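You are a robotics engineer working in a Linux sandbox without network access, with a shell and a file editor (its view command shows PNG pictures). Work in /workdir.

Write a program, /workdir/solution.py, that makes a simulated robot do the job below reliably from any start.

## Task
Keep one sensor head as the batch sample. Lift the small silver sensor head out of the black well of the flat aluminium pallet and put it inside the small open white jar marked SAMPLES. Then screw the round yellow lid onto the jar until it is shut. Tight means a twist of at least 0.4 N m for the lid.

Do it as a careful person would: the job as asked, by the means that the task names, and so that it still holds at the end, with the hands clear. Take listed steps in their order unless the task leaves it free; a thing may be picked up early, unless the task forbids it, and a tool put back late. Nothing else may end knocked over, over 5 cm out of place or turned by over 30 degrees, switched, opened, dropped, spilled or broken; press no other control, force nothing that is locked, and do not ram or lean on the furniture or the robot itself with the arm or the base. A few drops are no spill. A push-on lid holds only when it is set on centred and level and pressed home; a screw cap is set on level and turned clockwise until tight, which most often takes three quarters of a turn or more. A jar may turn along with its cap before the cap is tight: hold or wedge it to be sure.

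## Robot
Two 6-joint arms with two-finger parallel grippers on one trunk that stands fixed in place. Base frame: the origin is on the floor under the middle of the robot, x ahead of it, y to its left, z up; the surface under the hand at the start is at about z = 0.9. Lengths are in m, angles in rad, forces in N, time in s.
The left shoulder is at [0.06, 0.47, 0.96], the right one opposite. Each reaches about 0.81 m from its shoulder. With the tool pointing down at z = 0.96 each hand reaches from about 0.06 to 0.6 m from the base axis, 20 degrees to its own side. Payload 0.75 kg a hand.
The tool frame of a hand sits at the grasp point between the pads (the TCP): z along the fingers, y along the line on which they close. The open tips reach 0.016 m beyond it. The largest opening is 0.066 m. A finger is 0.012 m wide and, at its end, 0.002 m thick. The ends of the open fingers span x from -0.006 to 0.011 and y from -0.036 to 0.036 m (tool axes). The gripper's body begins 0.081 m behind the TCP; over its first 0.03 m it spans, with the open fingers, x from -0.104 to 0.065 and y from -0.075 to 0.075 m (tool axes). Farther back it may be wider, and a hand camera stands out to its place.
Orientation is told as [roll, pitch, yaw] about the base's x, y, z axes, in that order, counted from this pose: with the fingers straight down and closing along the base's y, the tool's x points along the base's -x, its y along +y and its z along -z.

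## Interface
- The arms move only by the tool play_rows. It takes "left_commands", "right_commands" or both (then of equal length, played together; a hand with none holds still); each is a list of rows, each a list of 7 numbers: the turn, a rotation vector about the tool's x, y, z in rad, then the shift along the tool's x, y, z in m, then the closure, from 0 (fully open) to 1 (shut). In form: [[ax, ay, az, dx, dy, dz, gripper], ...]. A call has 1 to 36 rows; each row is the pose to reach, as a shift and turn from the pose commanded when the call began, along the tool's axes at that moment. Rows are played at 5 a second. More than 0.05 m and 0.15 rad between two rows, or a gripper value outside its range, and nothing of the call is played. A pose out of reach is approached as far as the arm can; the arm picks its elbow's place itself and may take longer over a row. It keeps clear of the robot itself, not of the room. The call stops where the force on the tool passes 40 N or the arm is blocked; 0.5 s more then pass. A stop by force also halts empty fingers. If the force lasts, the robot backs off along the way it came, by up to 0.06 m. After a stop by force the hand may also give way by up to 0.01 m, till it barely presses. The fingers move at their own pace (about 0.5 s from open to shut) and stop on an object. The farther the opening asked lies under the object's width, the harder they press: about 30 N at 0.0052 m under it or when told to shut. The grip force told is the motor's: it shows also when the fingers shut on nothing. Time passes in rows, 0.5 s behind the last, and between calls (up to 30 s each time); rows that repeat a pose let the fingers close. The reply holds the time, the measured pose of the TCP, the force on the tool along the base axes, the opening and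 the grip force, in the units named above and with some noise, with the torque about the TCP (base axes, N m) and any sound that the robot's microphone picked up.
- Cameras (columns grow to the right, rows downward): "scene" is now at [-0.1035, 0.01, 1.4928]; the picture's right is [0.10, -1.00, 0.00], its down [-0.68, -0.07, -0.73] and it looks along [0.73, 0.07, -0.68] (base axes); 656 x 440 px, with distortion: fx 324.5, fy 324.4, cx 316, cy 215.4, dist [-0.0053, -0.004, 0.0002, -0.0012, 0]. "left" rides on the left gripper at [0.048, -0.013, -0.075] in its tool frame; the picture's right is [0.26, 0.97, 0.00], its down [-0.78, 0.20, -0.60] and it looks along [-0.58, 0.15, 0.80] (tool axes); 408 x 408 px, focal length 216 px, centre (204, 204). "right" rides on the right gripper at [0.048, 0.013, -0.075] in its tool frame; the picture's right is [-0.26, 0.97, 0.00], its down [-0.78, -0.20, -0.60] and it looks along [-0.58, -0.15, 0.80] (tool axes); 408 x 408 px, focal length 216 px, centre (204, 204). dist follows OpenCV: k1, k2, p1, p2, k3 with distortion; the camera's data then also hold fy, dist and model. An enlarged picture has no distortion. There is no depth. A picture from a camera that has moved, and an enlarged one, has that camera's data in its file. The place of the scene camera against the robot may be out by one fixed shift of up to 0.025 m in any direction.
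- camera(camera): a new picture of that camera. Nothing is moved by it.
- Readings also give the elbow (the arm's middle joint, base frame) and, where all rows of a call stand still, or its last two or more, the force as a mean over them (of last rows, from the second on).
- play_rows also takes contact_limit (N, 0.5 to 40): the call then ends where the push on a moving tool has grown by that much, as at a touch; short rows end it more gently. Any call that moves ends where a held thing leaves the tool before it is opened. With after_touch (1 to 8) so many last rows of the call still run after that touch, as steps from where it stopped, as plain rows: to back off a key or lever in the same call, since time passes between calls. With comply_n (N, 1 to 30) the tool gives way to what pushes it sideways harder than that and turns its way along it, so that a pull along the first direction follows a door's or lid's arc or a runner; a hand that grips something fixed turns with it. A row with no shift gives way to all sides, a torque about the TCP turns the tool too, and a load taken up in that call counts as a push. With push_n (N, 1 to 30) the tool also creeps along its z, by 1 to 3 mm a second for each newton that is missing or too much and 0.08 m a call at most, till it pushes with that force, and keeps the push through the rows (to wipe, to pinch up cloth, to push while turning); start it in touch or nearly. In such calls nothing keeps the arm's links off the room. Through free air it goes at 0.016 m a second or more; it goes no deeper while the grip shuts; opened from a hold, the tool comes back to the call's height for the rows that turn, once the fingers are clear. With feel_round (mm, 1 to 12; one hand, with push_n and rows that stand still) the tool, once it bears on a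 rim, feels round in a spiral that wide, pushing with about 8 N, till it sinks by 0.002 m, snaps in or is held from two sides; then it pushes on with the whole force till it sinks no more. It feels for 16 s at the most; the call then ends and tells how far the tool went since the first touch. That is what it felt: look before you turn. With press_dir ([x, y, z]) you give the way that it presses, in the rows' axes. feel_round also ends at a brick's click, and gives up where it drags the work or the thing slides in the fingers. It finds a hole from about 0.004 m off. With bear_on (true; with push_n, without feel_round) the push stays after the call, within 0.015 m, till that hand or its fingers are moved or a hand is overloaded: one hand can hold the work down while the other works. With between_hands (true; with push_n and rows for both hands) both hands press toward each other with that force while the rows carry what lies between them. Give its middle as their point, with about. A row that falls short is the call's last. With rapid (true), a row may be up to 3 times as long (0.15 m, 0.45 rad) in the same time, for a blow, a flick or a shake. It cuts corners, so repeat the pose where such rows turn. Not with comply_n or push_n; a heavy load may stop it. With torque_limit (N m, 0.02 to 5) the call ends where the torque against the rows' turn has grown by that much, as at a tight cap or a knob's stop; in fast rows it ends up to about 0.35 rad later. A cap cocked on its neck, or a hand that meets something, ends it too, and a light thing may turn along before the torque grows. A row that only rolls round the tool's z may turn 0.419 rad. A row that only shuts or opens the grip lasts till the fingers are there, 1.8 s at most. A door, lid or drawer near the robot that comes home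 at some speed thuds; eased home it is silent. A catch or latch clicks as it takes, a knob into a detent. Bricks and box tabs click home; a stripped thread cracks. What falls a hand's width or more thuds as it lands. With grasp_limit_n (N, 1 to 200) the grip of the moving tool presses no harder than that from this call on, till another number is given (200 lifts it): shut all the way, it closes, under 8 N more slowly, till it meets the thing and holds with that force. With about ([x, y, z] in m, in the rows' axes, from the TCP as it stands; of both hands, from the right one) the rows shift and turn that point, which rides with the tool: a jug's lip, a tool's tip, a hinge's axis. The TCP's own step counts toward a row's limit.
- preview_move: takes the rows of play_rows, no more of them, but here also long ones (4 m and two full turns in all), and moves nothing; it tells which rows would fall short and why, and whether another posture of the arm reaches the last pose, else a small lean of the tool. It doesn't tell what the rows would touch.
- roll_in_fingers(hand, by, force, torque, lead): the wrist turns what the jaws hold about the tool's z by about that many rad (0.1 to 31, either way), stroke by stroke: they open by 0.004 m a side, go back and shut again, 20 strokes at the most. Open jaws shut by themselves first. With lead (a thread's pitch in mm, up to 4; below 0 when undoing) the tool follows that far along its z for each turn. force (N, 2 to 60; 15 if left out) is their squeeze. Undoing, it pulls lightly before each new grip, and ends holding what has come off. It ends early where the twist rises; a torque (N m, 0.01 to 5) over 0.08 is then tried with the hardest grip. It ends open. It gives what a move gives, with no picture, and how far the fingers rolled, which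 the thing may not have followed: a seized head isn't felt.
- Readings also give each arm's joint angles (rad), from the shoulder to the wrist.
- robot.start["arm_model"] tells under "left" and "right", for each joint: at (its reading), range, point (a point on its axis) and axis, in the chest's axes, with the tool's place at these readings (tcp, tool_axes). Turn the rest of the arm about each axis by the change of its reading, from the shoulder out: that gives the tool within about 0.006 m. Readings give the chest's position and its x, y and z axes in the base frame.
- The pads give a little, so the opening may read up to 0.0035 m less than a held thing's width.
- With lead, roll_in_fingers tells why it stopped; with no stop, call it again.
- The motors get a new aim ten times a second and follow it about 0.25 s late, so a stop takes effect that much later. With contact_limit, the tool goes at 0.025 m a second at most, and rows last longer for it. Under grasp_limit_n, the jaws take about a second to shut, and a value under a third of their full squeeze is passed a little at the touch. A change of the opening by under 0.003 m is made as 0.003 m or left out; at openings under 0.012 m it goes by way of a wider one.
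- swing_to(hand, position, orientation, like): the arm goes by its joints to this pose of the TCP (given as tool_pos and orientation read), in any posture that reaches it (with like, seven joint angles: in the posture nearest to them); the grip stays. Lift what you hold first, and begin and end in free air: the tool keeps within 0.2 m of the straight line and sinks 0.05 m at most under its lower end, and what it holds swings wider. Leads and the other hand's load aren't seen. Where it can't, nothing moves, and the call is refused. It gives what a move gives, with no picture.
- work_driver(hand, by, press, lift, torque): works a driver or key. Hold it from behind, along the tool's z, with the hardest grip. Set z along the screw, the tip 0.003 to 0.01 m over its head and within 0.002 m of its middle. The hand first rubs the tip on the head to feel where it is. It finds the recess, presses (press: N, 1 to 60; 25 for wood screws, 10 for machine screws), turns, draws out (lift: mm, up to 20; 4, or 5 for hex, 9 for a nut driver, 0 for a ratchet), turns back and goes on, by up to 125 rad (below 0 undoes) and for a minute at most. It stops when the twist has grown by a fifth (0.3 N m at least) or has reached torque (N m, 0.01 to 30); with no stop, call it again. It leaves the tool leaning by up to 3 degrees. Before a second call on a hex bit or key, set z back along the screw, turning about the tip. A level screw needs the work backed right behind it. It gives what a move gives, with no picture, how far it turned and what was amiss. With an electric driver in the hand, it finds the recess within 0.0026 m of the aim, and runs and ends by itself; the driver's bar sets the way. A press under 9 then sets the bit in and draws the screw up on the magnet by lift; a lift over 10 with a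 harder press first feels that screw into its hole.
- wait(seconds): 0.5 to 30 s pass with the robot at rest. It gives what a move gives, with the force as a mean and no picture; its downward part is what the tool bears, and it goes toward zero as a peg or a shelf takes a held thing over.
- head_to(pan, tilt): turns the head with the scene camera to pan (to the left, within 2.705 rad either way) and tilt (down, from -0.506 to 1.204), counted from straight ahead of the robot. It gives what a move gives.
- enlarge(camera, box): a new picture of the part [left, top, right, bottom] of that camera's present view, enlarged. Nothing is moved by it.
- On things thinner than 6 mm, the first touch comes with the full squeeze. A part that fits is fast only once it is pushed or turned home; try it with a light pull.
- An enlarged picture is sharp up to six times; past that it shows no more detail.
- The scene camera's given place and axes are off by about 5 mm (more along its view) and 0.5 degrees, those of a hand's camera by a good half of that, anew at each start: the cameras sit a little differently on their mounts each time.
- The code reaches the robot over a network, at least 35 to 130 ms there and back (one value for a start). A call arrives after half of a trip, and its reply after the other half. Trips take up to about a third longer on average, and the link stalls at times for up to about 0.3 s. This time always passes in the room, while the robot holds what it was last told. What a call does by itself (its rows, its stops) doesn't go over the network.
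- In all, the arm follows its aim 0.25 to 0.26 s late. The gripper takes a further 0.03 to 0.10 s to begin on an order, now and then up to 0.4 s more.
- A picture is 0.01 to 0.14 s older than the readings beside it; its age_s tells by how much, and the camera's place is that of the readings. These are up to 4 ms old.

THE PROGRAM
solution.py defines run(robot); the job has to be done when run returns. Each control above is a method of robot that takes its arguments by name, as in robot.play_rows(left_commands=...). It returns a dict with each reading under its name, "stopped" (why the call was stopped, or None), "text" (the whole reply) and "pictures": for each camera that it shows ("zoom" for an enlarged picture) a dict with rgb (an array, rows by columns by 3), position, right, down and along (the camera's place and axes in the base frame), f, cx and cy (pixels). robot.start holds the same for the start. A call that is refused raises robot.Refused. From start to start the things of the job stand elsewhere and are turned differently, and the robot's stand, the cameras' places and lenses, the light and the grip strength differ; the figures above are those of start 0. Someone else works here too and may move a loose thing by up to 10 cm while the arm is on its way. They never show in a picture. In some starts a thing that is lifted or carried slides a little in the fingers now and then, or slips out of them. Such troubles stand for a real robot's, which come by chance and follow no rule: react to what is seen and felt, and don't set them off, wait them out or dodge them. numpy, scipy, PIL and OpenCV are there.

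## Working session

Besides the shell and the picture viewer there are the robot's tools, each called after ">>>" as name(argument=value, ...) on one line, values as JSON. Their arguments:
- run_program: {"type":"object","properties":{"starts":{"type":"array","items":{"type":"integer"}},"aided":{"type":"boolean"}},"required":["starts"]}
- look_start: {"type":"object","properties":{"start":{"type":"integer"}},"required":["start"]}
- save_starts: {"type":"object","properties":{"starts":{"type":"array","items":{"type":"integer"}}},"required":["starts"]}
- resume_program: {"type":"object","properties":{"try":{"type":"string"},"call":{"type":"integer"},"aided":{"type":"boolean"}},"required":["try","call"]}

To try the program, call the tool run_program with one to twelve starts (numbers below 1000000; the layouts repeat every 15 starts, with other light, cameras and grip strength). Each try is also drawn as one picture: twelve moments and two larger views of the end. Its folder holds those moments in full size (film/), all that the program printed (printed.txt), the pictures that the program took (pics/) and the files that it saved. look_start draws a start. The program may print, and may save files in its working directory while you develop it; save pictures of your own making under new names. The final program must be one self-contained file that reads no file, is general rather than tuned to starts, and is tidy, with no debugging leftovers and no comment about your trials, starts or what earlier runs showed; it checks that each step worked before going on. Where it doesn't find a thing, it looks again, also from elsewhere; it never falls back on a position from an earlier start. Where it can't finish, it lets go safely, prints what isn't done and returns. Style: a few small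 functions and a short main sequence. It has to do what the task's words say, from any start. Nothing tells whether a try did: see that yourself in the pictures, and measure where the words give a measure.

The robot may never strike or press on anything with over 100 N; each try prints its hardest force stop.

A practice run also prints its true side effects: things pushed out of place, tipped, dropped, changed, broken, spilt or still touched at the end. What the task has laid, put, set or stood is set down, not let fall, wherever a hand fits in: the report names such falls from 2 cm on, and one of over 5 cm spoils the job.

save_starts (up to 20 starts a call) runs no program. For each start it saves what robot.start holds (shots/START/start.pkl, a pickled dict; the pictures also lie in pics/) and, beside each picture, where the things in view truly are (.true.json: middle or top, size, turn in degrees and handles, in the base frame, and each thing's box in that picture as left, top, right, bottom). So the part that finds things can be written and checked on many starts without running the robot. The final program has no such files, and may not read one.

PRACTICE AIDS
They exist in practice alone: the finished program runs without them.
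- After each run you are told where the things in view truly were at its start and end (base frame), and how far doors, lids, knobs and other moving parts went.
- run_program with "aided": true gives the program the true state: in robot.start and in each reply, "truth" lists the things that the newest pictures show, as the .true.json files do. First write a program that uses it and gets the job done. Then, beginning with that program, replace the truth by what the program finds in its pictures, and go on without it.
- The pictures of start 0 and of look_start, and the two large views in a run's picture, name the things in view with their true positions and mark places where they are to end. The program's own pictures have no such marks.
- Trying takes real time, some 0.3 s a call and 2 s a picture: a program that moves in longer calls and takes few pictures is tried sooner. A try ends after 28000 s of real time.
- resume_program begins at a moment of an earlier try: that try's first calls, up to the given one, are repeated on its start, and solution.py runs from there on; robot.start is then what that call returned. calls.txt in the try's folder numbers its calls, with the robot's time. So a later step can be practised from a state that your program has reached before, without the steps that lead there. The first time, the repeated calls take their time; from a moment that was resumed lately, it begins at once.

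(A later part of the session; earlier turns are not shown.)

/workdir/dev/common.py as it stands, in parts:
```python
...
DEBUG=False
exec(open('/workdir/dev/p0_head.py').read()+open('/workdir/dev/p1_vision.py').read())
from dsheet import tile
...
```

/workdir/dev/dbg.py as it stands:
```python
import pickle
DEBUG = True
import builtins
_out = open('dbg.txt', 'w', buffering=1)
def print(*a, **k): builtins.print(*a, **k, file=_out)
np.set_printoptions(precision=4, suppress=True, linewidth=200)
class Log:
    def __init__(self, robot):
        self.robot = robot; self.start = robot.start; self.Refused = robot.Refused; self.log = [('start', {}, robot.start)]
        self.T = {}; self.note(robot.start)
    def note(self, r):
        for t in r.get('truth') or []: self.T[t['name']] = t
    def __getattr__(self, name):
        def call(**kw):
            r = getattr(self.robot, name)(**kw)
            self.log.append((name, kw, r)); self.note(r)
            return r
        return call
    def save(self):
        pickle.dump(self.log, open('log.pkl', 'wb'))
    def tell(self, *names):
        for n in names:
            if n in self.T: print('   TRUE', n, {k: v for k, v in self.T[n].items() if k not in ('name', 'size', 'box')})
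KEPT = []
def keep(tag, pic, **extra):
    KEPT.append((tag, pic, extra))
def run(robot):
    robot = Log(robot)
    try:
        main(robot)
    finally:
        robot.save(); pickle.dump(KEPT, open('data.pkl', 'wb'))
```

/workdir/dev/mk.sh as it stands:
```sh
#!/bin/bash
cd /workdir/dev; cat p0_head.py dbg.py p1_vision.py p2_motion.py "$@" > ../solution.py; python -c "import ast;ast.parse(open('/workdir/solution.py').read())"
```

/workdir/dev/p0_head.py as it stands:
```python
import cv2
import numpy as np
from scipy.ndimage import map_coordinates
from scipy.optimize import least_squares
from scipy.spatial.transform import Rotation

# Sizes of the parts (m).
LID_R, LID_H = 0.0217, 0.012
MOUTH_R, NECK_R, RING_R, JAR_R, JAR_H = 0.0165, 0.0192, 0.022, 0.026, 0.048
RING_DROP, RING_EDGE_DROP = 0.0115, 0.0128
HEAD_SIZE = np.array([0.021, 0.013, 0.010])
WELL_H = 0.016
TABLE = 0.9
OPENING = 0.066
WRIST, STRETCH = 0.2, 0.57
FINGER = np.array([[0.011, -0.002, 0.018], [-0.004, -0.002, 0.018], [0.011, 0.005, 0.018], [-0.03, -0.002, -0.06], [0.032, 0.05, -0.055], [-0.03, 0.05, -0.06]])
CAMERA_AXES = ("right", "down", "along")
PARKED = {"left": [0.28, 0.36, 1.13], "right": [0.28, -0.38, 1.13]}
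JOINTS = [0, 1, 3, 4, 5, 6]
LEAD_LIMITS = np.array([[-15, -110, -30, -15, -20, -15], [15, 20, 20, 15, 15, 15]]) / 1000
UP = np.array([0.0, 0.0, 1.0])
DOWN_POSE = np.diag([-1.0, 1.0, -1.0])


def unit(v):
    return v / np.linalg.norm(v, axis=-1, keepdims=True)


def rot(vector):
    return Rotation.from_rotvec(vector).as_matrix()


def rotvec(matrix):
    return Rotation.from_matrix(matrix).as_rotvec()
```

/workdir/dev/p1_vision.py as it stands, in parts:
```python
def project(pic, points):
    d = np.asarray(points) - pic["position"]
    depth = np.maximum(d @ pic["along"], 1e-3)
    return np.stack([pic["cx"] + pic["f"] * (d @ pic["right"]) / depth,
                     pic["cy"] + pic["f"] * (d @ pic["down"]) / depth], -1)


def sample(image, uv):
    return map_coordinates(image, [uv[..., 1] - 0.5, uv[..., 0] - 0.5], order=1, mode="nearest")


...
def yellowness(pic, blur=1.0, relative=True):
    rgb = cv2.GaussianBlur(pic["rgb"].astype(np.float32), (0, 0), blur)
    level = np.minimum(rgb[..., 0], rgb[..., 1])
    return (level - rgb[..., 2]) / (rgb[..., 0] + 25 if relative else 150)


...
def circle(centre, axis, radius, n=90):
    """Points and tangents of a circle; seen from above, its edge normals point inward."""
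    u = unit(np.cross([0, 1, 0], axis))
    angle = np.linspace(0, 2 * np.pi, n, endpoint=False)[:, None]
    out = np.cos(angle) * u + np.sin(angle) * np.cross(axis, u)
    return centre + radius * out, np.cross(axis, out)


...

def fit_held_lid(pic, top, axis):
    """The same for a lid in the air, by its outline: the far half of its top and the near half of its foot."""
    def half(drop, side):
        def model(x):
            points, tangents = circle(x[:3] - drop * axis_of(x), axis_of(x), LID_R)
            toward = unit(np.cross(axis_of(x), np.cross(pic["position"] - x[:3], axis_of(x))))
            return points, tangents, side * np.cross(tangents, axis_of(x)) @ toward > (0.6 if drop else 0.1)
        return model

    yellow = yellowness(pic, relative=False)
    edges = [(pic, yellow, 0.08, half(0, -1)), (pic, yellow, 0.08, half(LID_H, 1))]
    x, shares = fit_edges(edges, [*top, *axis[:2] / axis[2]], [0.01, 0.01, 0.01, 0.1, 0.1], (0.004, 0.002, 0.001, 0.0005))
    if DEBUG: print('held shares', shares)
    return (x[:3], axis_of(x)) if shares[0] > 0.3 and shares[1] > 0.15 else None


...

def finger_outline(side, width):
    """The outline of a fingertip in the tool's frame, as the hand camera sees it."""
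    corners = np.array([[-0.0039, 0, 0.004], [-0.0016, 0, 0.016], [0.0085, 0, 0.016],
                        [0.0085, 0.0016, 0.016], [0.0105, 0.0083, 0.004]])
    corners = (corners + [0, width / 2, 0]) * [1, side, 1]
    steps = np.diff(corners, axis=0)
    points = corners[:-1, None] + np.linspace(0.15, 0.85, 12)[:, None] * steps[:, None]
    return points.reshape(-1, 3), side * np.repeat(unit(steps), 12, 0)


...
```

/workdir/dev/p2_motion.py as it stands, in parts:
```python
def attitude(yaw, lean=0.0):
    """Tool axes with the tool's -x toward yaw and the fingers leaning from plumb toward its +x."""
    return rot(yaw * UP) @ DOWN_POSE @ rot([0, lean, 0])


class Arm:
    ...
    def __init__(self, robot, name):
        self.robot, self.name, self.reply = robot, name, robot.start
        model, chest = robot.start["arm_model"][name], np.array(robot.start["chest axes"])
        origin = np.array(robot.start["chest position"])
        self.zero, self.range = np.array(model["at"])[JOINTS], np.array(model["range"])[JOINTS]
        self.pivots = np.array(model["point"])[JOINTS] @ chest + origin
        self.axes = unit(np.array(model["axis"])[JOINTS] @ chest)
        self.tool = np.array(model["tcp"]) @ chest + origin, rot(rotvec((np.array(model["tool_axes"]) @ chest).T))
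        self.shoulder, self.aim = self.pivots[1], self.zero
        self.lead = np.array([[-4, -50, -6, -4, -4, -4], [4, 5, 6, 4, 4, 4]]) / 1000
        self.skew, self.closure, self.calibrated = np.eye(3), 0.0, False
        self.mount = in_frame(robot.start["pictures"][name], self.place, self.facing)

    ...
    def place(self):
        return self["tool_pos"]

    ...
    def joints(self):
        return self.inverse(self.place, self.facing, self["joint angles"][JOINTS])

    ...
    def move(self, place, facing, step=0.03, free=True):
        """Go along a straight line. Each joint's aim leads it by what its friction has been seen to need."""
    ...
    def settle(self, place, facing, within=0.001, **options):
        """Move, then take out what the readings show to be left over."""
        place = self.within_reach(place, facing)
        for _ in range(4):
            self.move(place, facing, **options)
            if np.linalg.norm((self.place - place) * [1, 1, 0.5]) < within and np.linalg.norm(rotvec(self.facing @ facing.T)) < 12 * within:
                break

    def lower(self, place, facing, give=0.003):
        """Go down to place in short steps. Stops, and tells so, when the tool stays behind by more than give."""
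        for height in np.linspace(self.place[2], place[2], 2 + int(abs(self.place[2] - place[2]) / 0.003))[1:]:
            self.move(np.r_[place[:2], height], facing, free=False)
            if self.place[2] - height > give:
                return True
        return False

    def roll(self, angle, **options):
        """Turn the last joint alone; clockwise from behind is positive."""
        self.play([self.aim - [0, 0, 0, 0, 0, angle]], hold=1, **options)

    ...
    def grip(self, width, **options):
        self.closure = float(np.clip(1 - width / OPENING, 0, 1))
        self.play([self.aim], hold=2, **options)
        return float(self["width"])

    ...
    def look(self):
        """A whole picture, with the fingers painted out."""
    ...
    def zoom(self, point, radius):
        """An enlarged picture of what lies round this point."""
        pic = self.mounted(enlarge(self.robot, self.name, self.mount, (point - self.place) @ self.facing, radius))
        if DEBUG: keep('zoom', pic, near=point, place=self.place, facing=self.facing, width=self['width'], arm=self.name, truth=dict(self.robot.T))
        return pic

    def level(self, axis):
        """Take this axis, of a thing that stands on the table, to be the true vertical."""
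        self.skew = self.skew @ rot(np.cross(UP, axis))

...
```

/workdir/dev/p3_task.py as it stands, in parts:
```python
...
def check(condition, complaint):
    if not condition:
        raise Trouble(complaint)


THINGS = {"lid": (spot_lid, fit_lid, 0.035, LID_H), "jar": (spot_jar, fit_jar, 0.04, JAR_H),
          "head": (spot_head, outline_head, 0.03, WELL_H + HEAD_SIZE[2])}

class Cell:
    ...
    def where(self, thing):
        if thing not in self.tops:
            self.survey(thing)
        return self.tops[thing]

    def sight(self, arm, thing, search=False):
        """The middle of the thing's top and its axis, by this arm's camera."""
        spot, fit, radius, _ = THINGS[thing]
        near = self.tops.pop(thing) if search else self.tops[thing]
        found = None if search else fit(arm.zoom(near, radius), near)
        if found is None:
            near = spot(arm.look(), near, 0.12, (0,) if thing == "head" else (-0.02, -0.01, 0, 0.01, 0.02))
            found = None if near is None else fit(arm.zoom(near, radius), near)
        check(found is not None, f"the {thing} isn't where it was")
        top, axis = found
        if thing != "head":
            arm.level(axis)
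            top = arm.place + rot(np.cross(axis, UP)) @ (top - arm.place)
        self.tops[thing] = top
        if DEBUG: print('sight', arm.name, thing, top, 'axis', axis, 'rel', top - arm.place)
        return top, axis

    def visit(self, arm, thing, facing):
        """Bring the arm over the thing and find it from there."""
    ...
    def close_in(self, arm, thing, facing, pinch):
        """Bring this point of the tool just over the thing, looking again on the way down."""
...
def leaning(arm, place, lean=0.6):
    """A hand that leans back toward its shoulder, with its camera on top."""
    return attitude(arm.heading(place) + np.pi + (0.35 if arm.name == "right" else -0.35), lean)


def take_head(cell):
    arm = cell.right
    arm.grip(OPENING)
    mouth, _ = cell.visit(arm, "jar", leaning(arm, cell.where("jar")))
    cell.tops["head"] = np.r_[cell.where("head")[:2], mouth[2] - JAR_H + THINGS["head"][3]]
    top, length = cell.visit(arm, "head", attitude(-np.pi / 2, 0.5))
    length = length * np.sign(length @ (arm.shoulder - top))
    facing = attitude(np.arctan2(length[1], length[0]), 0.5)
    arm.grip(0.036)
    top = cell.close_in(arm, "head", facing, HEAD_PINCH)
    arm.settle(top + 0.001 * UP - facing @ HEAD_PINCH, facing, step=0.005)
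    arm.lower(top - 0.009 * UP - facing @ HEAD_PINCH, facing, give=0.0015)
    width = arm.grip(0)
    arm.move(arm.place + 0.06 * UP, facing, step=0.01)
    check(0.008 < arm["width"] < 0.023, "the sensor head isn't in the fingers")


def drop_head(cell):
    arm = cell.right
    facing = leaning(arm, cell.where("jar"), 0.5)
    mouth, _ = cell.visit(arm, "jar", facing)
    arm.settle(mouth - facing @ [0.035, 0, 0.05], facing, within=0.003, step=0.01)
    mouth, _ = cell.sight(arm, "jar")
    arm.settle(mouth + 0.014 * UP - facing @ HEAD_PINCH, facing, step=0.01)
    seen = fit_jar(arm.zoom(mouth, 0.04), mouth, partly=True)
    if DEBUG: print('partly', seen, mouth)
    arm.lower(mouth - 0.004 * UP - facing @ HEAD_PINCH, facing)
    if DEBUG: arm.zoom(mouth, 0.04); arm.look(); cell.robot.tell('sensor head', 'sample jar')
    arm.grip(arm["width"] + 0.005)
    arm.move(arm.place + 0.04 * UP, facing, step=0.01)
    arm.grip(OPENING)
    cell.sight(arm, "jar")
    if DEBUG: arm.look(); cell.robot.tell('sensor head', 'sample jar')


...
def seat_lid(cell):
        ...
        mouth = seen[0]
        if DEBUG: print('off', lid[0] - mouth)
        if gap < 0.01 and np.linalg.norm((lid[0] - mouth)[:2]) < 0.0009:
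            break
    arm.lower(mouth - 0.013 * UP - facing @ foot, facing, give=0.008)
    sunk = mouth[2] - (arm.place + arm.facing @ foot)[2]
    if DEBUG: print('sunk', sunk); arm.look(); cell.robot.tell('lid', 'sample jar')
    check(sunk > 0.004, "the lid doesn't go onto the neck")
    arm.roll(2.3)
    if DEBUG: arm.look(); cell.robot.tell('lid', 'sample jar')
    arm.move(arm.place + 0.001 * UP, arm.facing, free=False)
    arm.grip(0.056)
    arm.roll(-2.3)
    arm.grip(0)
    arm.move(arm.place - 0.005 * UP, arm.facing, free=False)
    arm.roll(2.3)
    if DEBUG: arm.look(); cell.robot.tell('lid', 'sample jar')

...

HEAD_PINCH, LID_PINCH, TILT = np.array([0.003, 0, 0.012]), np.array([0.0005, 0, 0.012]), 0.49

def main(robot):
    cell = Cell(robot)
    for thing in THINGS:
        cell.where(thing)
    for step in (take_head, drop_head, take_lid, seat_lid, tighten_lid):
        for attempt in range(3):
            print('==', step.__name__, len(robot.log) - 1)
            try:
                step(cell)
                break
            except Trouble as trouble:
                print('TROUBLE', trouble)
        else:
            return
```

View /workdir/pics/s.png

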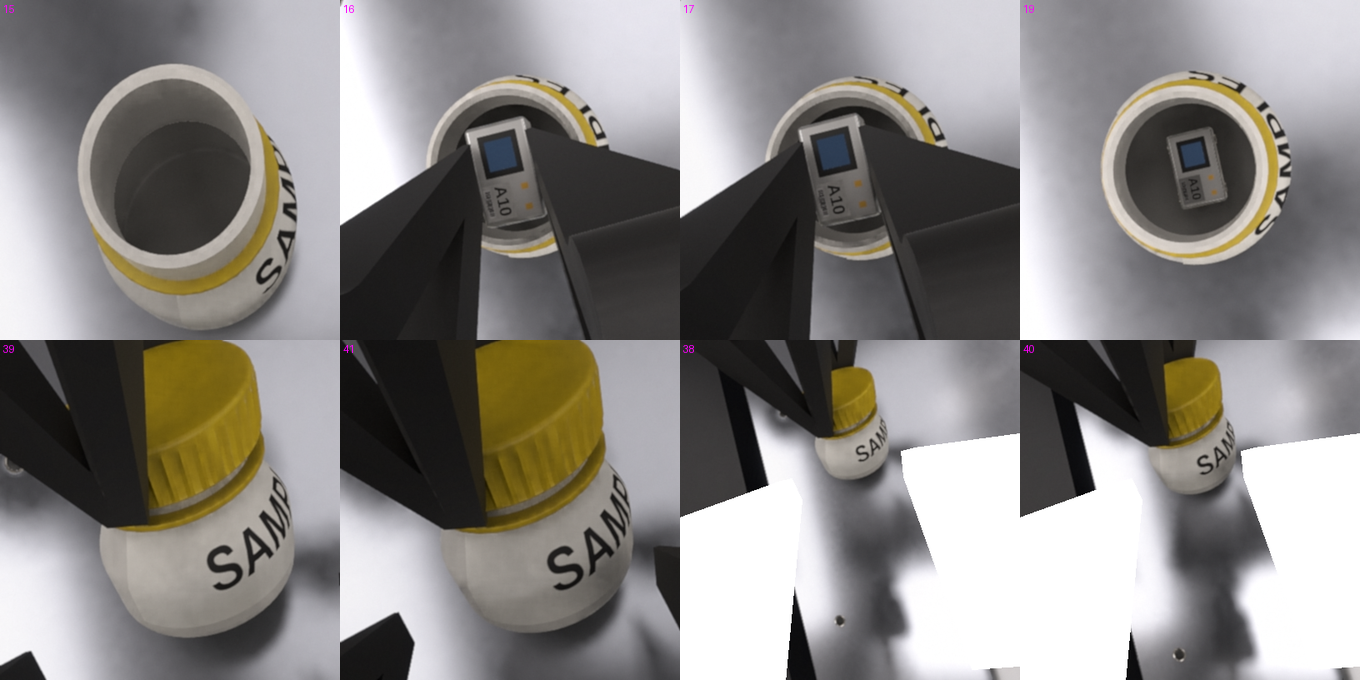

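View /workdir/runs/015_start7/film.png

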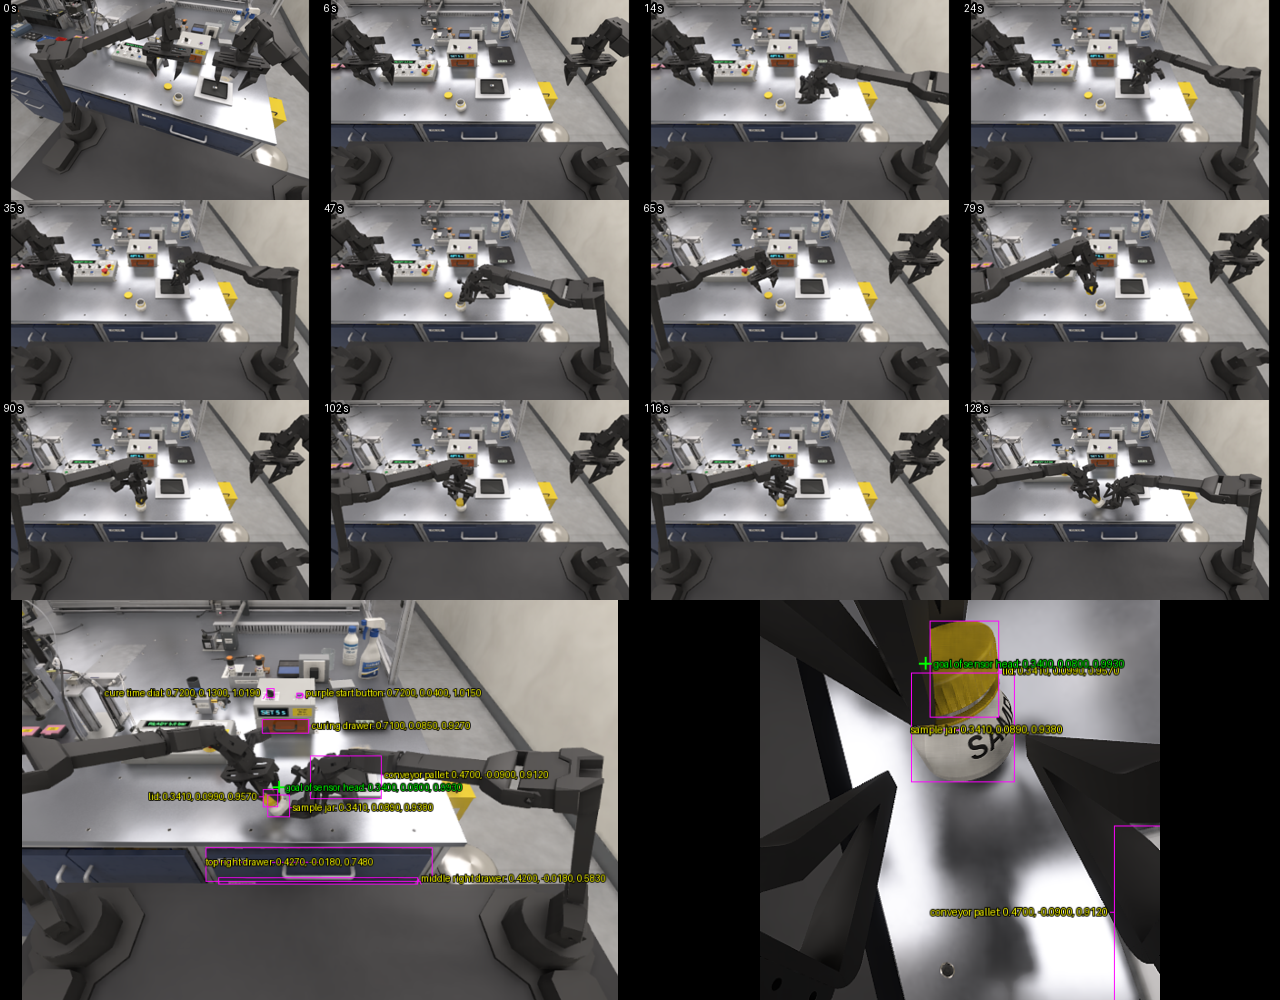

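```bash
cd /workdir; python - <<'EOF'
s=open('dev/p1_vision.py').read()
s=s.replace('''def fit_held_lid(pic, top, axis):''','''def fit_held_lid(pic, top, axis=UP, height=LID_H):''').replace("half(LID_H, 1))]","half(height, 1))]")
s=s.replace('''def finger_outline(''','''def fit_shut_jar(pic, top):
    """The same for a lid on the jar, whose yellow ring lies just under it."""
    return fit_held_lid(pic, top, height=SHUT_H - JAR_H + RING_EDGE_DROP)


def spot_tilted_lid(pic, top, axis):
    """Top of the lid on the tilted jar, at the given height, by the outline of its yellow; or None."""
    rim, out = circle(top, axis, LID_R, 36)[0], circle(0 * UP, axis, 0.0025, 36)[0]
    near = unit(out) @ unit(np.cross(axis, np.cross(pic["position"] - top, axis)))
    drop = np.where(near > 0, SHUT_H - JAR_H + RING_EDGE_DROP, 0)[:, None] * axis
    across = out - 0.0025 * np.sign(near)[:, None] * axis * np.abs(near)[:, None]
    grid = np.mgrid[-0.03:0.03:0.001, -0.03:0.03:0.001, 0:1].reshape(3, -1).T
    yellow = np.clip(yellowness(pic) / 0.4, 0, 1)
    inside, outside = (sample(yellow, project(pic, rim - drop + side * across + grid[:, None])) for side in (-0.5, 0.5))
    score = (inside - outside).mean(1) + sample(yellow, project(pic, (rim + top) / 2 + grid[:, None])).mean(1)
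    if DEBUG: print('tilted score', score.max(), grid[score.argmax()])
    return top + grid[score.argmax()] if score.max() > 0.9 else None


def finger_outline(''')
open('dev/p1_vision.py','w').write(s)
s=open('dev/p0_head.py').read()
s=s.replace("WELL_H = 0.016\n","WELL_H, SHUT_H = 0.016, 0.052\n")
open('dev/p0_head.py','w').write(s)
s=open('dev/p2_motion.py').read()
s=s.replace("self.skew, self.closure, self.calibrated = np.eye(3), 0.0, False","self.skew, self.table, self.closure, self.calibrated = np.eye(3), TABLE, 0.0, False")
open('dev/p2_motion.py','w').write(s)
s=open('dev/p3_task.py').read()
s=s.replace('''"head": (spot_head''','''"shut jar": (spot_lid, fit_shut_jar, 0.035, SHUT_H), "head": (spot_head''')
s=s.replace('''        spot, fit, radius, _ = THINGS[thing]
        near = self.tops.pop(thing) if search else self.tops[thing]
''','''        spot, fit, radius, height = THINGS[thing]
        near = np.r_[(self.tops.pop(thing) if search else self.tops[thing])[:2], arm.table + height]
''')
s=s.replace('''        if thing != "head":
            arm.level(axis)
            top = arm.place + rot(np.cross(axis, UP)) @ (top - arm.place)
''','''        if thing in ("lid", "jar"):
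            arm.level(axis)
            top = arm.place + rot(np.cross(axis, UP)) @ (top - arm.place)
            arm.table = top[2] - height
''')
s=s.replace('''    mouth, _ = cell.visit(arm, "jar", leaning(arm, cell.where("jar")))
    cell.tops["head"] = np.r_[cell.where("head")[:2], mouth[2] - JAR_H + THINGS["head"][3]]
''','''    cell.visit(arm, "jar", leaning(arm, cell.where("jar")))
''')
s=s.replace("    arm.lower(mouth - 0.004 * UP - facing @ HEAD_PINCH, facing)\n","    arm.settle(mouth - 0.004 * UP - facing @ HEAD_PINCH, facing, within=0.0015, step=0.005)\n")
a=s.index("    arm.roll(2.3)\n"); b=s.index("HEAD_PINCH, LID_PINCH, TILT")
s=s[:a]+'''    arm.roll(4.7)
    arm.move(arm.place + 0.001 * UP, arm.facing, free=False)
    arm.grip(OPENING)
    cell.tops["shut jar"] = np.r_[arm.place[:2], arm.table + SHUT_H]
    arm.move(arm.place + 0.035 * UP, arm.facing, step=0.01)
    if DEBUG: arm.look(); cell.robot.tell('lid', 'sample jar')


def tighten_lid(cell):
    left, right = cell.left, cell.right
    facing = leaning(right, cell.where("shut jar"), 0.7)
    toward = unit(facing[:, 2] * [1, 1, 0])
    upright = attitude(np.arctan2(-toward[1], -toward[0]) + 0.3)
    top = cell.close_in(left, "shut jar", upright, LID_PINCH)
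    if DEBUG: cell.robot.tell('lid', 'sample jar')
    left.settle(top - 0.004 * UP - upright @ LID_PINCH, upright, step=0.005)
    left.grip(0)
    foot, height = top - SHUT_H * UP, left.place[2] - top[2] + SHUT_H
    tilt = rot(TILT * np.cross(UP, toward))
    axis, raised = tilt @ UP, foot + (JAR_R * np.sin(TILT) + 0.003) * UP
    left.move(left.place + 0.004 * UP, upright, step=0.005)
    left.settle(raised + height * axis, tilt @ upright, within=0.002)
    if DEBUG: left.look(); cell.robot.tell('lid', 'sample jar')
    top = left.place + (SHUT_H - height) * axis + (right.table - left.table) * UP
    for back in (0.12, 0.07, 0.045):
        right.settle(top - 0.038 * axis - back * facing[:, 2], facing, within=back / 20)
        if back < 0.1:
            top = spot_tilted_lid(right.zoom(top - 0.01 * axis, 0.055), top, axis)
            check(top is not None, "the tilted jar can't be seen")
    right.settle(top - 0.038 * axis - facing @ [0.003, 0, 0.008], facing, within=0.002, step=0.01)
    if DEBUG: right.look(); cell.robot.tell('lid', 'sample jar')
    print('right width', right.grip(0))
    if DEBUG: right.look(); cell.robot.tell('lid', 'sample jar')
    for stroke in range(3):
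        for k in range(14 if stroke else 11):
            left.roll(0.07)
            left.zoom(left.place, 0.05); T = cell.robot.T
            print('twist', stroke, k, 'M %.2f' % (left['moment'] @ left.skew @ left.facing[:, 2]), 'q6', left['joint angles'][6], 'lead %.3f' % (left.joints[5] - left.aim[5]), 'F', left['force'], right['force'], [(T[n]['centre'], T[n]['yaw'], T[n]['tilt']) for n in ('lid', 'sample jar')], [l for l in left.reply['text'].split('\\n') if 'sound' in l or 'heard' in l])
        left.grip(0.054)
        left.roll(-0.98)
        left.grip(0)


'''+s[b:]
s=s.replace("    for thing in THINGS:\n","    for thing in ('lid', 'jar', 'head'):\n")
s=s.replace("for attempt in range(3):","for attempt in range(2):")
open('dev/p3_task.py','w').write(s)
EOF
dev/mk.sh p3_task.py
```

```text
(no output)
```

>>> run_program(starts=[7], aided=true)

```text
start 7: the program ran to its end; ended at 194 s after 211 calls; force stops 0; side effects: sample jar tipped; sample jar was pushed out of place; sample jar is still touched; sample jar/cap is still touched; picture: runs/016_start7/film.png
truly, at the start (base frame, m): sensor head middle [0.47, -0.09, 0.921], turned -90.0 degrees; sample jar middle [0.329, 0.076, 0.924], turned 95.0 degrees; lid middle [0.41, 0.15, 0.906], turned -90.0 degrees; conveyor pallet middle [0.47, -0.09, 0.912], turned -90.0 degrees; red emergency stop button middle [0.548, 0.295, 0.965], slid to 0.0 (shut 0.0, open 0.006); top right drawer middle [0.427, -0.018, 0.748], slid to 0.0 (shut 0.0, open 0.36); main switch middle [0.607, 0.285, 0.954], turned to 90.0 degrees (shut 0.0, open 90.0); blue reset button middle [0.553, 0.375, 0.95], slid to -0.0 (shut 0.0, open 0.003)
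truly, at the end (base frame, m): sample jar middle [0.331, 0.075, 0.946], turned -39.0 degrees; lid middle [0.333, 0.09, 0.961], turned -71.0 degrees; conveyor pallet middle [0.469, -0.09, 0.912], turned -90.0 degrees; top right drawer middle [0.427, -0.018, 0.748], slid to 0.0 (shut 0.0, open 0.36); middle right drawer middle [0.42, -0.018, 0.583], slid to 0.0 (shut 0.0, open 0.36); curing drawer middle [0.71, 0.085, 0.927], slid to 0.0 (shut 0.0, open 0.115); cure time dial middle [0.72, 0.13, 1.019], turned to 0.0 degrees (shut 0.0, open 110.0); purple start button middle [0.72, 0.04, 1.015], slid to -0.0 (shut 0.0, open 0.003)
truly, parts that move: red emergency stop button slides from 0 (shut) to 6 (open) mm: 0 at the start, 0 to 0 on the way, 0 at the end; top right drawer slides from 0 (shut) to 360 (open) mm: 0 at the start, 0 to 0 on the way, 0 at the end; main switch turns from 0 (shut) to 90 (open) degrees: 90 at the start, 90 to 90 on the way, 90 at the end; blue reset button slides from 0 (shut) to 3 (open) mm: -0 at the start, -0 to -0 on the way, -0 at the end; black camera button slides from 0 (shut) to 3 (open) mm: -0 at the start, -0 to -0 on the way, -0 at the end; white gauge button slides from 0 (shut) to 3 (open) mm: -0 at the start, -0 to -0 on the way, -0 at the end; green glue button slides from 0 (shut) to 3 (open) mm: -0 at the start, -0 to -0 on the way, -0 at the end; conveyor switch turns from 0 (shut) to 70 (open) degrees: 0 at the start, 0 to 0 on the way, 0 at the end
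```

```bash
cd /workdir; d=$(ls -d runs/* | tail -1); cat $d/dbg.txt | grep -m2 'TRUE sensor'; cat $d/dbg.txt | sed 's/  */ /g; s/\[ /[/g; s/ \]/]/g; s/ way \[[^]]*\]//; s/ rot .* el / el /' | sed -n '/^sunk/,$p' | cut -c1-200
```

```text
   TRUE sensor head {'centre': [0.329, 0.077, 0.943], 'yaw': -95.0, 'tilt': 1, 'foot_top_z': [0.937, 0.948]}
   TRUE sensor head {'centre': [0.33, 0.077, 0.909], 'yaw': -96.0, 'tilt': 0, 'foot_top_z': [0.904, 0.914]}
sunk 0.0059518636584849904
 TRUE lid {'centre': [0.331, 0.076, 0.948], 'yaw': -25.0, 'tilt': 1, 'foot_top_z': [0.942, 0.955]}
 TRUE sample jar {'centre': [0.331, 0.076, 0.924], 'yaw': 95.0, 'tilt': 1, 'foot_top_z': [0.899, 0.948]}
 mv l t=106 to [0.332 0.0771 0.9653] err [0.5 -0.5 -1.1] el 1.24 Fz 8.0 w 0.0421
 mv l t=109 to [0.333 0.0766 0.9974] err [-0.3 0.1 -1.] el 1.14 Fz -8.2 w 0.066
 TRUE lid {'centre': [0.326, 0.075, 0.947], 'yaw': 64.0, 'tilt': 0, 'foot_top_z': [0.941, 0.953]}
 TRUE sample jar {'centre': [0.326, 0.075, 0.924], 'yaw': 1.0, 'tilt': 0, 'foot_top_z': [0.9, 0.948]}
== tighten_lid 103
 mv l t=113 to [0.3331 0.0761 1.0041] err [1.4 0.1 -1.6] el 1.11 Fz -3.8 w 0.066
held shares [np.float64(0.4777777777777778), np.float64(0.3)]
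sight left shut jar [0.3315 0.0784 0.9519] axis [0.0114 -0.0107 0.9999] rel [-0.003 0.0022 -0.0506]
 mv l t=115 to [0.3316 0.0779 0.9779] err [1.4 0.5 2.6] el 1.20 Fz 3.5 w 0.066
 mv l t=116 to [0.3316 0.0779 0.9779] err [-1.2 -1. 0.6] el 1.20 Fz 0.1 w 0.066
 mv l t=117 to [0.3316 0.0779 0.9779] err [-0.2 -0.2 -0.4] el 1.20 Fz 2.6 w 0.066
held shares [np.float64(0.4666666666666667), np.float64(0.2777777777777778)]
sight left shut jar [0.331 0.0796 0.9518] axis [-0.0145 0.0374 0.9992] rel [-0.0004 0.0019 -0.0257]
 TRUE lid {'centre': [0.326, 0.075, 0.947], 'yaw': 64.0, 'tilt': 0, 'foot_top_z': [0.941, 0.953]}
 TRUE sample jar {'centre': [0.326, 0.075, 0.924], 'yaw': 1.0, 'tilt': 0, 'foot_top_z': [0.9, 0.948]}
 mv l t=119 to [0.3311 0.0791 0.9598] err [-0.6 -0.2 1.3] el 1.25 Fz 6.2 w 0.066
 mv l t=121 to [0.3303 0.0787 0.964] err [-0.3 0.7 -1.2] el 1.25 Fz -5.3 w 0.0428
 mv l t=123 to [0.3342 0.1077 0.9682] err [0.6 2.2 -0.2] el 1.72 Fz 0.3 w 0.0428
 mv l t=124 to [0.3342 0.1077 0.9682] err [-0.8 -0.7 1.3] el 1.72 Fz -3.2 w 0.0428
 TRUE lid {'centre': [0.333, 0.097, 0.962], 'yaw': 63.0, 'tilt': 28, 'foot_top_z': [0.943, 0.981]}
 TRUE sample jar {'centre': [0.333, 0.087, 0.942], 'yaw': 1.0, 'tilt': 28, 'foot_top_z': [0.908, 0.976]}
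 mv r t=129 to [0.3223 0.0086 1.0249] err [-0.9 -2. -2.9] el 1.54 Fz -4.2 w 0.0657
 mv r t=130 to [0.3259 0.0406 0.9867] err [1.3 -0.2 0.2] el 1.47 Fz -2.2 w 0.0657
tilted score 1.6876955 [0.002 0. 0.]
 mv r t=132 to [0.3297 0.0566 0.9676] err [-0.4 0.2 -1.] el 1.44 Fz -0.3 w 0.0657
tilted score 1.5204024 [-0.001 0. 0.]
 mv r t=133 to [0.3311 0.078 0.9373] err [0.1 1.2 0.8] el 1.37 Fz 0.2 w 0.0657
 TRUE lid {'centre': [0.333, 0.096, 0.963], 'yaw': 62.0, 'tilt': 28, 'foot_top_z': [0.944, 0.981]}
 TRUE sample jar {'centre': [0.333, 0.085, 0.943], 'yaw': 1.0, 'tilt': 28, 'foot_top_z': [0.909, 0.977]}
right width 0.0492
 TRUE lid {'centre': [0.332, 0.096, 0.963], 'yaw': 62.0, 'tilt': 28, 'foot_top_z': [0.944, 0.981]}
 TRUE sample jar {'centre': [0.332, 0.085, 0.943], 'yaw': 1.0, 'tilt': 28, 'foot_top_z': [0.908, 0.977]}
twist 0 0 M -0.05 q6 -0.85 lead 0.004 F [-7.1 5.3 0.2] [-4.7 -9.6 0.1] [([0.333, 0.096, 0.963], 58.0, 28), ([0.332, 0.085, 0.943], 1.0, 28)] []
twist 0 1 M 0.02 q6 -0.922 lead 0.001 F [-8.3 7.2 0.4] [-4.7 -9.6 0.1] [([0.333, 0.096, 0.962], 54.0, 28), ([0.332, 0.085, 0.943], 1.0, 28)] []
twist 0 2 M -0.02 q6 -0.99 lead 0.003 F [-2.3 2.2 3.1] [-4.7 -9.6 0.1] [([0.333, 0.096, 0.962], 50.0, 28), ([0.332, 0.085, 0.943], 1.0, 28)] []
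twist 0 3 M -0.02 q6 -1.061 lead 0.000 F [-3.4 1.9 2.2] [-4.7 -9.6 0.1] [([0.333, 0.096, 0.962], 46.0, 28), ([0.332, 0.085, 0.943], 1.0, 28)] []
twist 0 4 M -0.09 q6 -1.129 lead 0.004 F [0.3 1.3 4.1] [-4.7 -9.6 0.1] [([0.333, 0.096, 0.962], 42.0, 28), ([0.333, 0.085, 0.942], 1.0, 28)] []
twist 0 5 M -0.08 q6 -1.197 lead 0.006 F [-5.5 3.5 0.8] [-4.7 -9.6 0.1] [([0.333, 0.096, 0.962], 38.0, 28), ([0.332, 0.085, 0.942], 1.0, 28)] []
twist 0 6 M -0.02 q6 -1.267 lead 0.004 F [-2.6 2.4 2.7] [-4.7 -9.6 0.1] [([0.333, 0.096, 0.962], 34.0, 28), ([0.332, 0.085, 0.942], 1.0, 28)] []
twist 0 7 M -0.03 q6 -1.344 lead -0.002 F [-2.9 2.7 2.8] [-4.7 -9.6 0.1] [([0.333, 0.096, 0.962], 30.0, 28), ([0.332, 0.085, 0.942], 1.0, 28)] []
twist 0 8 M -0.03 q6 -1.412 lead 0.002 F [0.9 -0.7 5.3] [-4.7 -9.6 0.1] [([0.333, 0.096, 0.962], 26.0, 28), ([0.332, 0.086, 0.942], 1.0, 28)] []
twist 0 9 M -0.02 q6 -1.482 lead 0.000 F [-3. 3.3 2.9] [-4.7 -9.6 0.1] [([0.333, 0.096, 0.962], 22.0, 28), ([0.332, 0.086, 0.942], 1.0, 28)] []
twist 0 10 M 0.00 q6 -1.555 lead -0.003 F [-2.8 1.8 3.3] [-4.7 -9.6 0.1] [([0.333, 0.096, 0.961], 18.0, 28), ([0.332, 0.086, 0.942], 1.0, 28)] []
twist 1 0 M 0.01 q6 -0.646 lead -0.002 F [-1.9 1.1 1.5] [-4.7 -9.6 0.1] [([0.332, 0.097, 0.961], 15.0, 28), ([0.332, 0.086, 0.941], 1.0, 28)] []
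twist 1 1 M -0.01 q6 -0.716 lead -0.005 F [-8.2 6.2 -0.8] [-4.7 -9.6 0.1] [([0.332, 0.097, 0.961], 11.0, 28), ([0.331, 0.087, 0.941], 1.0, 28)] []
twist 1 2 M 0.01 q6 -0.78 lead 0.003 F [-3.9 3. 1.2] [-4.7 -9.6 0.1] [([0.332, 0.097, 0.961], 8.0, 28), ([0.331, 0.087, 0.941], 1.0, 28)] []
twist 1 3 M -0.10 q6 -0.848 lead 0.004 F [-0.5 2. 3.2] [-4.7 -9.6 0.1] [([0.332, 0.097, 0.961], 4.0, 28), ([0.332, 0.087, 0.941], 1.0, 28)] []
twist 1 4 M -0.15 q6 -0.916 lead 0.007 F [-2.9 3.1 1.3] [-4.7 -9.6 0.1] [([0.332, 0.097, 0.961], 1.0, 28), ([0.332, 0.087, 0.941], 1.0, 28)] []
twist 1 5 M -0.15 q6 -0.979 lead 0.013 F [-3.5 3.2 0.5] [-4.7 -9.6 0.1] [([0.332, 0.097, 0.96], -2.0, 28), ([0.332, 0.087, 0.941], 1.0, 28)] []
twist 1 6 M -0.24 q6 -1.042 lead 0.019 F [-2.5 1.7 -0.1] [-4.7 -9.6 0.1] [([0.332, 0.097, 0.96], -5.0, 28), ([0.332, 0.087, 0.941], 1.0, 28)] []
twist 1 7 M -0.39 q6 -1.108 lead 0.024 F [1.1 0.5 3.] [-4.7 -9.6 0.1] [([0.333, 0.097, 0.96], -9.0, 28), ([0.332, 0.087, 0.941], 1.0, 28)] []
twist 1 8 M -0.49 q6 -1.168 lead 0.035 F [0.8 0.3 2.9] [-4.7 -9.6 0.1] [([0.333, 0.097, 0.96], -12.0, 28), ([0.332, 0.087, 0.941], 1.0, 28)] []
twist 1 9 M -0.59 q6 -1.229 lead 0.043 F [-4.6 3.4 -0.9] [-4.7 -9.6 0.1] [([0.333, 0.097, 0.96], -15.0, 28), ([0.332, 0.087, 0.941], 1.0, 28)] []
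twist 1 10 M -0.70 q6 -1.29 lead 0.051 F [0.7 -0.6 2.5] [-4.7 -9.6 0.1] [([0.333, 0.097, 0.96], -18.0, 28), ([0.332, 0.087, 0.941], 1.0, 28)] []
twist 1 11 M -0.41 q6 -1.377 lead 0.035 F [-0.3 -1.8 2.9] [-4.7 -9.6 0.1] [([0.333, 0.096, 0.96], -22.0, 28), ([0.332, 0.086, 0.942], -2.0, 28)] []
twist 1 12 M -0.68 q6 -1.44 lead 0.041 F [-2.7 0.9 0.1] [-4.7 -9.6 0.1] [([0.332, 0.095, 0.961], -26.0, 28), ([0.331, 0.085, 0.942], -5.0, 28)] []
twist 1 13 M -0.90 q6 -1.494 lead 0.057 F [-5.6 3.7 0.3] [-4.7 -9.6 0.1] [([0.332, 0.095, 0.961], -29.0, 28), ([0.331, 0.085, 0.942], -5.0, 28)] []
twist 2 0 M -0.79 q6 -0.588 lead 0.054 F [2.4 -4.9 4.6] [-4.7 -9.6 0.1] [([0.333, 0.095, 0.961], -29.0, 29), ([0.332, 0.085, 0.942], -5.0, 29)] []
twist 2 1 M -0.77 q6 -0.658 lead 0.055 F [0.2 -0.9 2.8] [-4.7 -9.6 0.1] [([0.333, 0.095, 0.961], -32.0, 29), ([0.332, 0.085, 0.942], -5.0, 29)] []
twist 2 2 M -0.60 q6 -0.745 lead 0.036 F [-5.7 2.7 -0.3] [-4.7 -9.6 0.1] [([0.332, 0.094, 0.961], -37.0, 29), ([0.331, 0.083, 0.942], -10.0, 29)] []
twist 2 3 M -0.88 q6 -0.789 lead 0.062 F [-3.2 -0.8 0.4] [-4.7 -9.6 0.1] [([0.332, 0.093, 0.962], -39.0, 29), ([0.331, 0.083, 0.943], -12.0, 29)] []
twist 2 4 M -0.68 q6 -0.883 lead 0.039 F [0.7 -4.2 3.1] [-4.7 -9.6 0.1] [([0.331, 0.092, 0.962], -44.0, 30), ([0.33, 0.082, 0.943], -16.0, 30)] []
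twist 2 5 M -0.62 q6 -0.946 lead 0.046 F [-6.2 1.4 0.2] [-4.7 -9.6 0.1] [([0.33, 0.091, 0.962], -48.0, 31), ([0.329, 0.08, 0.943], -20.0, 31)] []
twist 2 6 M -0.75 q6 -1.018 lead 0.046 F [-0.3 -5. 1.7] [-4.7 -9.6 0.1] [([0.33, 0.091, 0.962], -51.0, 32), ([0.329, 0.08, 0.944], -23.0, 32)] []
twist 2 7 M -1.27 q6 -1.049 lead 0.084 F [0.1 -4.1 0.9] [-4.7 -9.6 0.1] [([0.33, 0.091, 0.962], -53.0, 33), ([0.329, 0.08, 0.944], -24.0, 33)] []
twist 2 8 M -0.84 q6 -1.15 lead 0.053 F [0.7 -6.3 1.8] [-4.7 -9.6 0.1] [([0.331, 0.09, 0.962], -57.0, 34), ([0.33, 0.078, 0.945], -28.0, 35)] []
twist 2 9 M -0.66 q6 -1.23 lead 0.040 F [3.2 -7.2 2.9] [-4.7 -9.6 0.1] [([0.331, 0.091, 0.962], -61.0, 37), ([0.33, 0.078, 0.945], -32.0, 37)] []
twist 2 10 M -0.61 q6 -1.306 lead 0.037 F [-4. -1.6 0.6] [-4.7 -9.6 0.1] [([0.331, 0.091, 0.962], -65.0, 39), ([0.329, 0.077, 0.946], -35.0, 39)] []
twist 2 11 M -0.84 q6 -1.356 lead 0.055 F [-5.3 -0.9 0.2] [-4.7 -9.6 0.1] [([0.331, 0.091, 0.962], -68.0, 41), ([0.329, 0.077, 0.946], -37.0, 41)] []
twist 2 12 M -0.96 q6 -1.422 lead 0.060 F [3.5 -7.2 2.1] [-4.7 -9.6 0.1] [([0.332, 0.091, 0.963], -71.0, 42), ([0.33, 0.077, 0.947], -39.0, 42)] []
twist 2 13 M -0.98 q6 -1.484 lead 0.067 F [-1.7 -1.9 -0.1] [-4.7 -9.6 0.1] [([0.332, 0.091, 0.962], -72.0, 43), ([0.329, 0.077, 0.947], -40.0, 44)] []
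```

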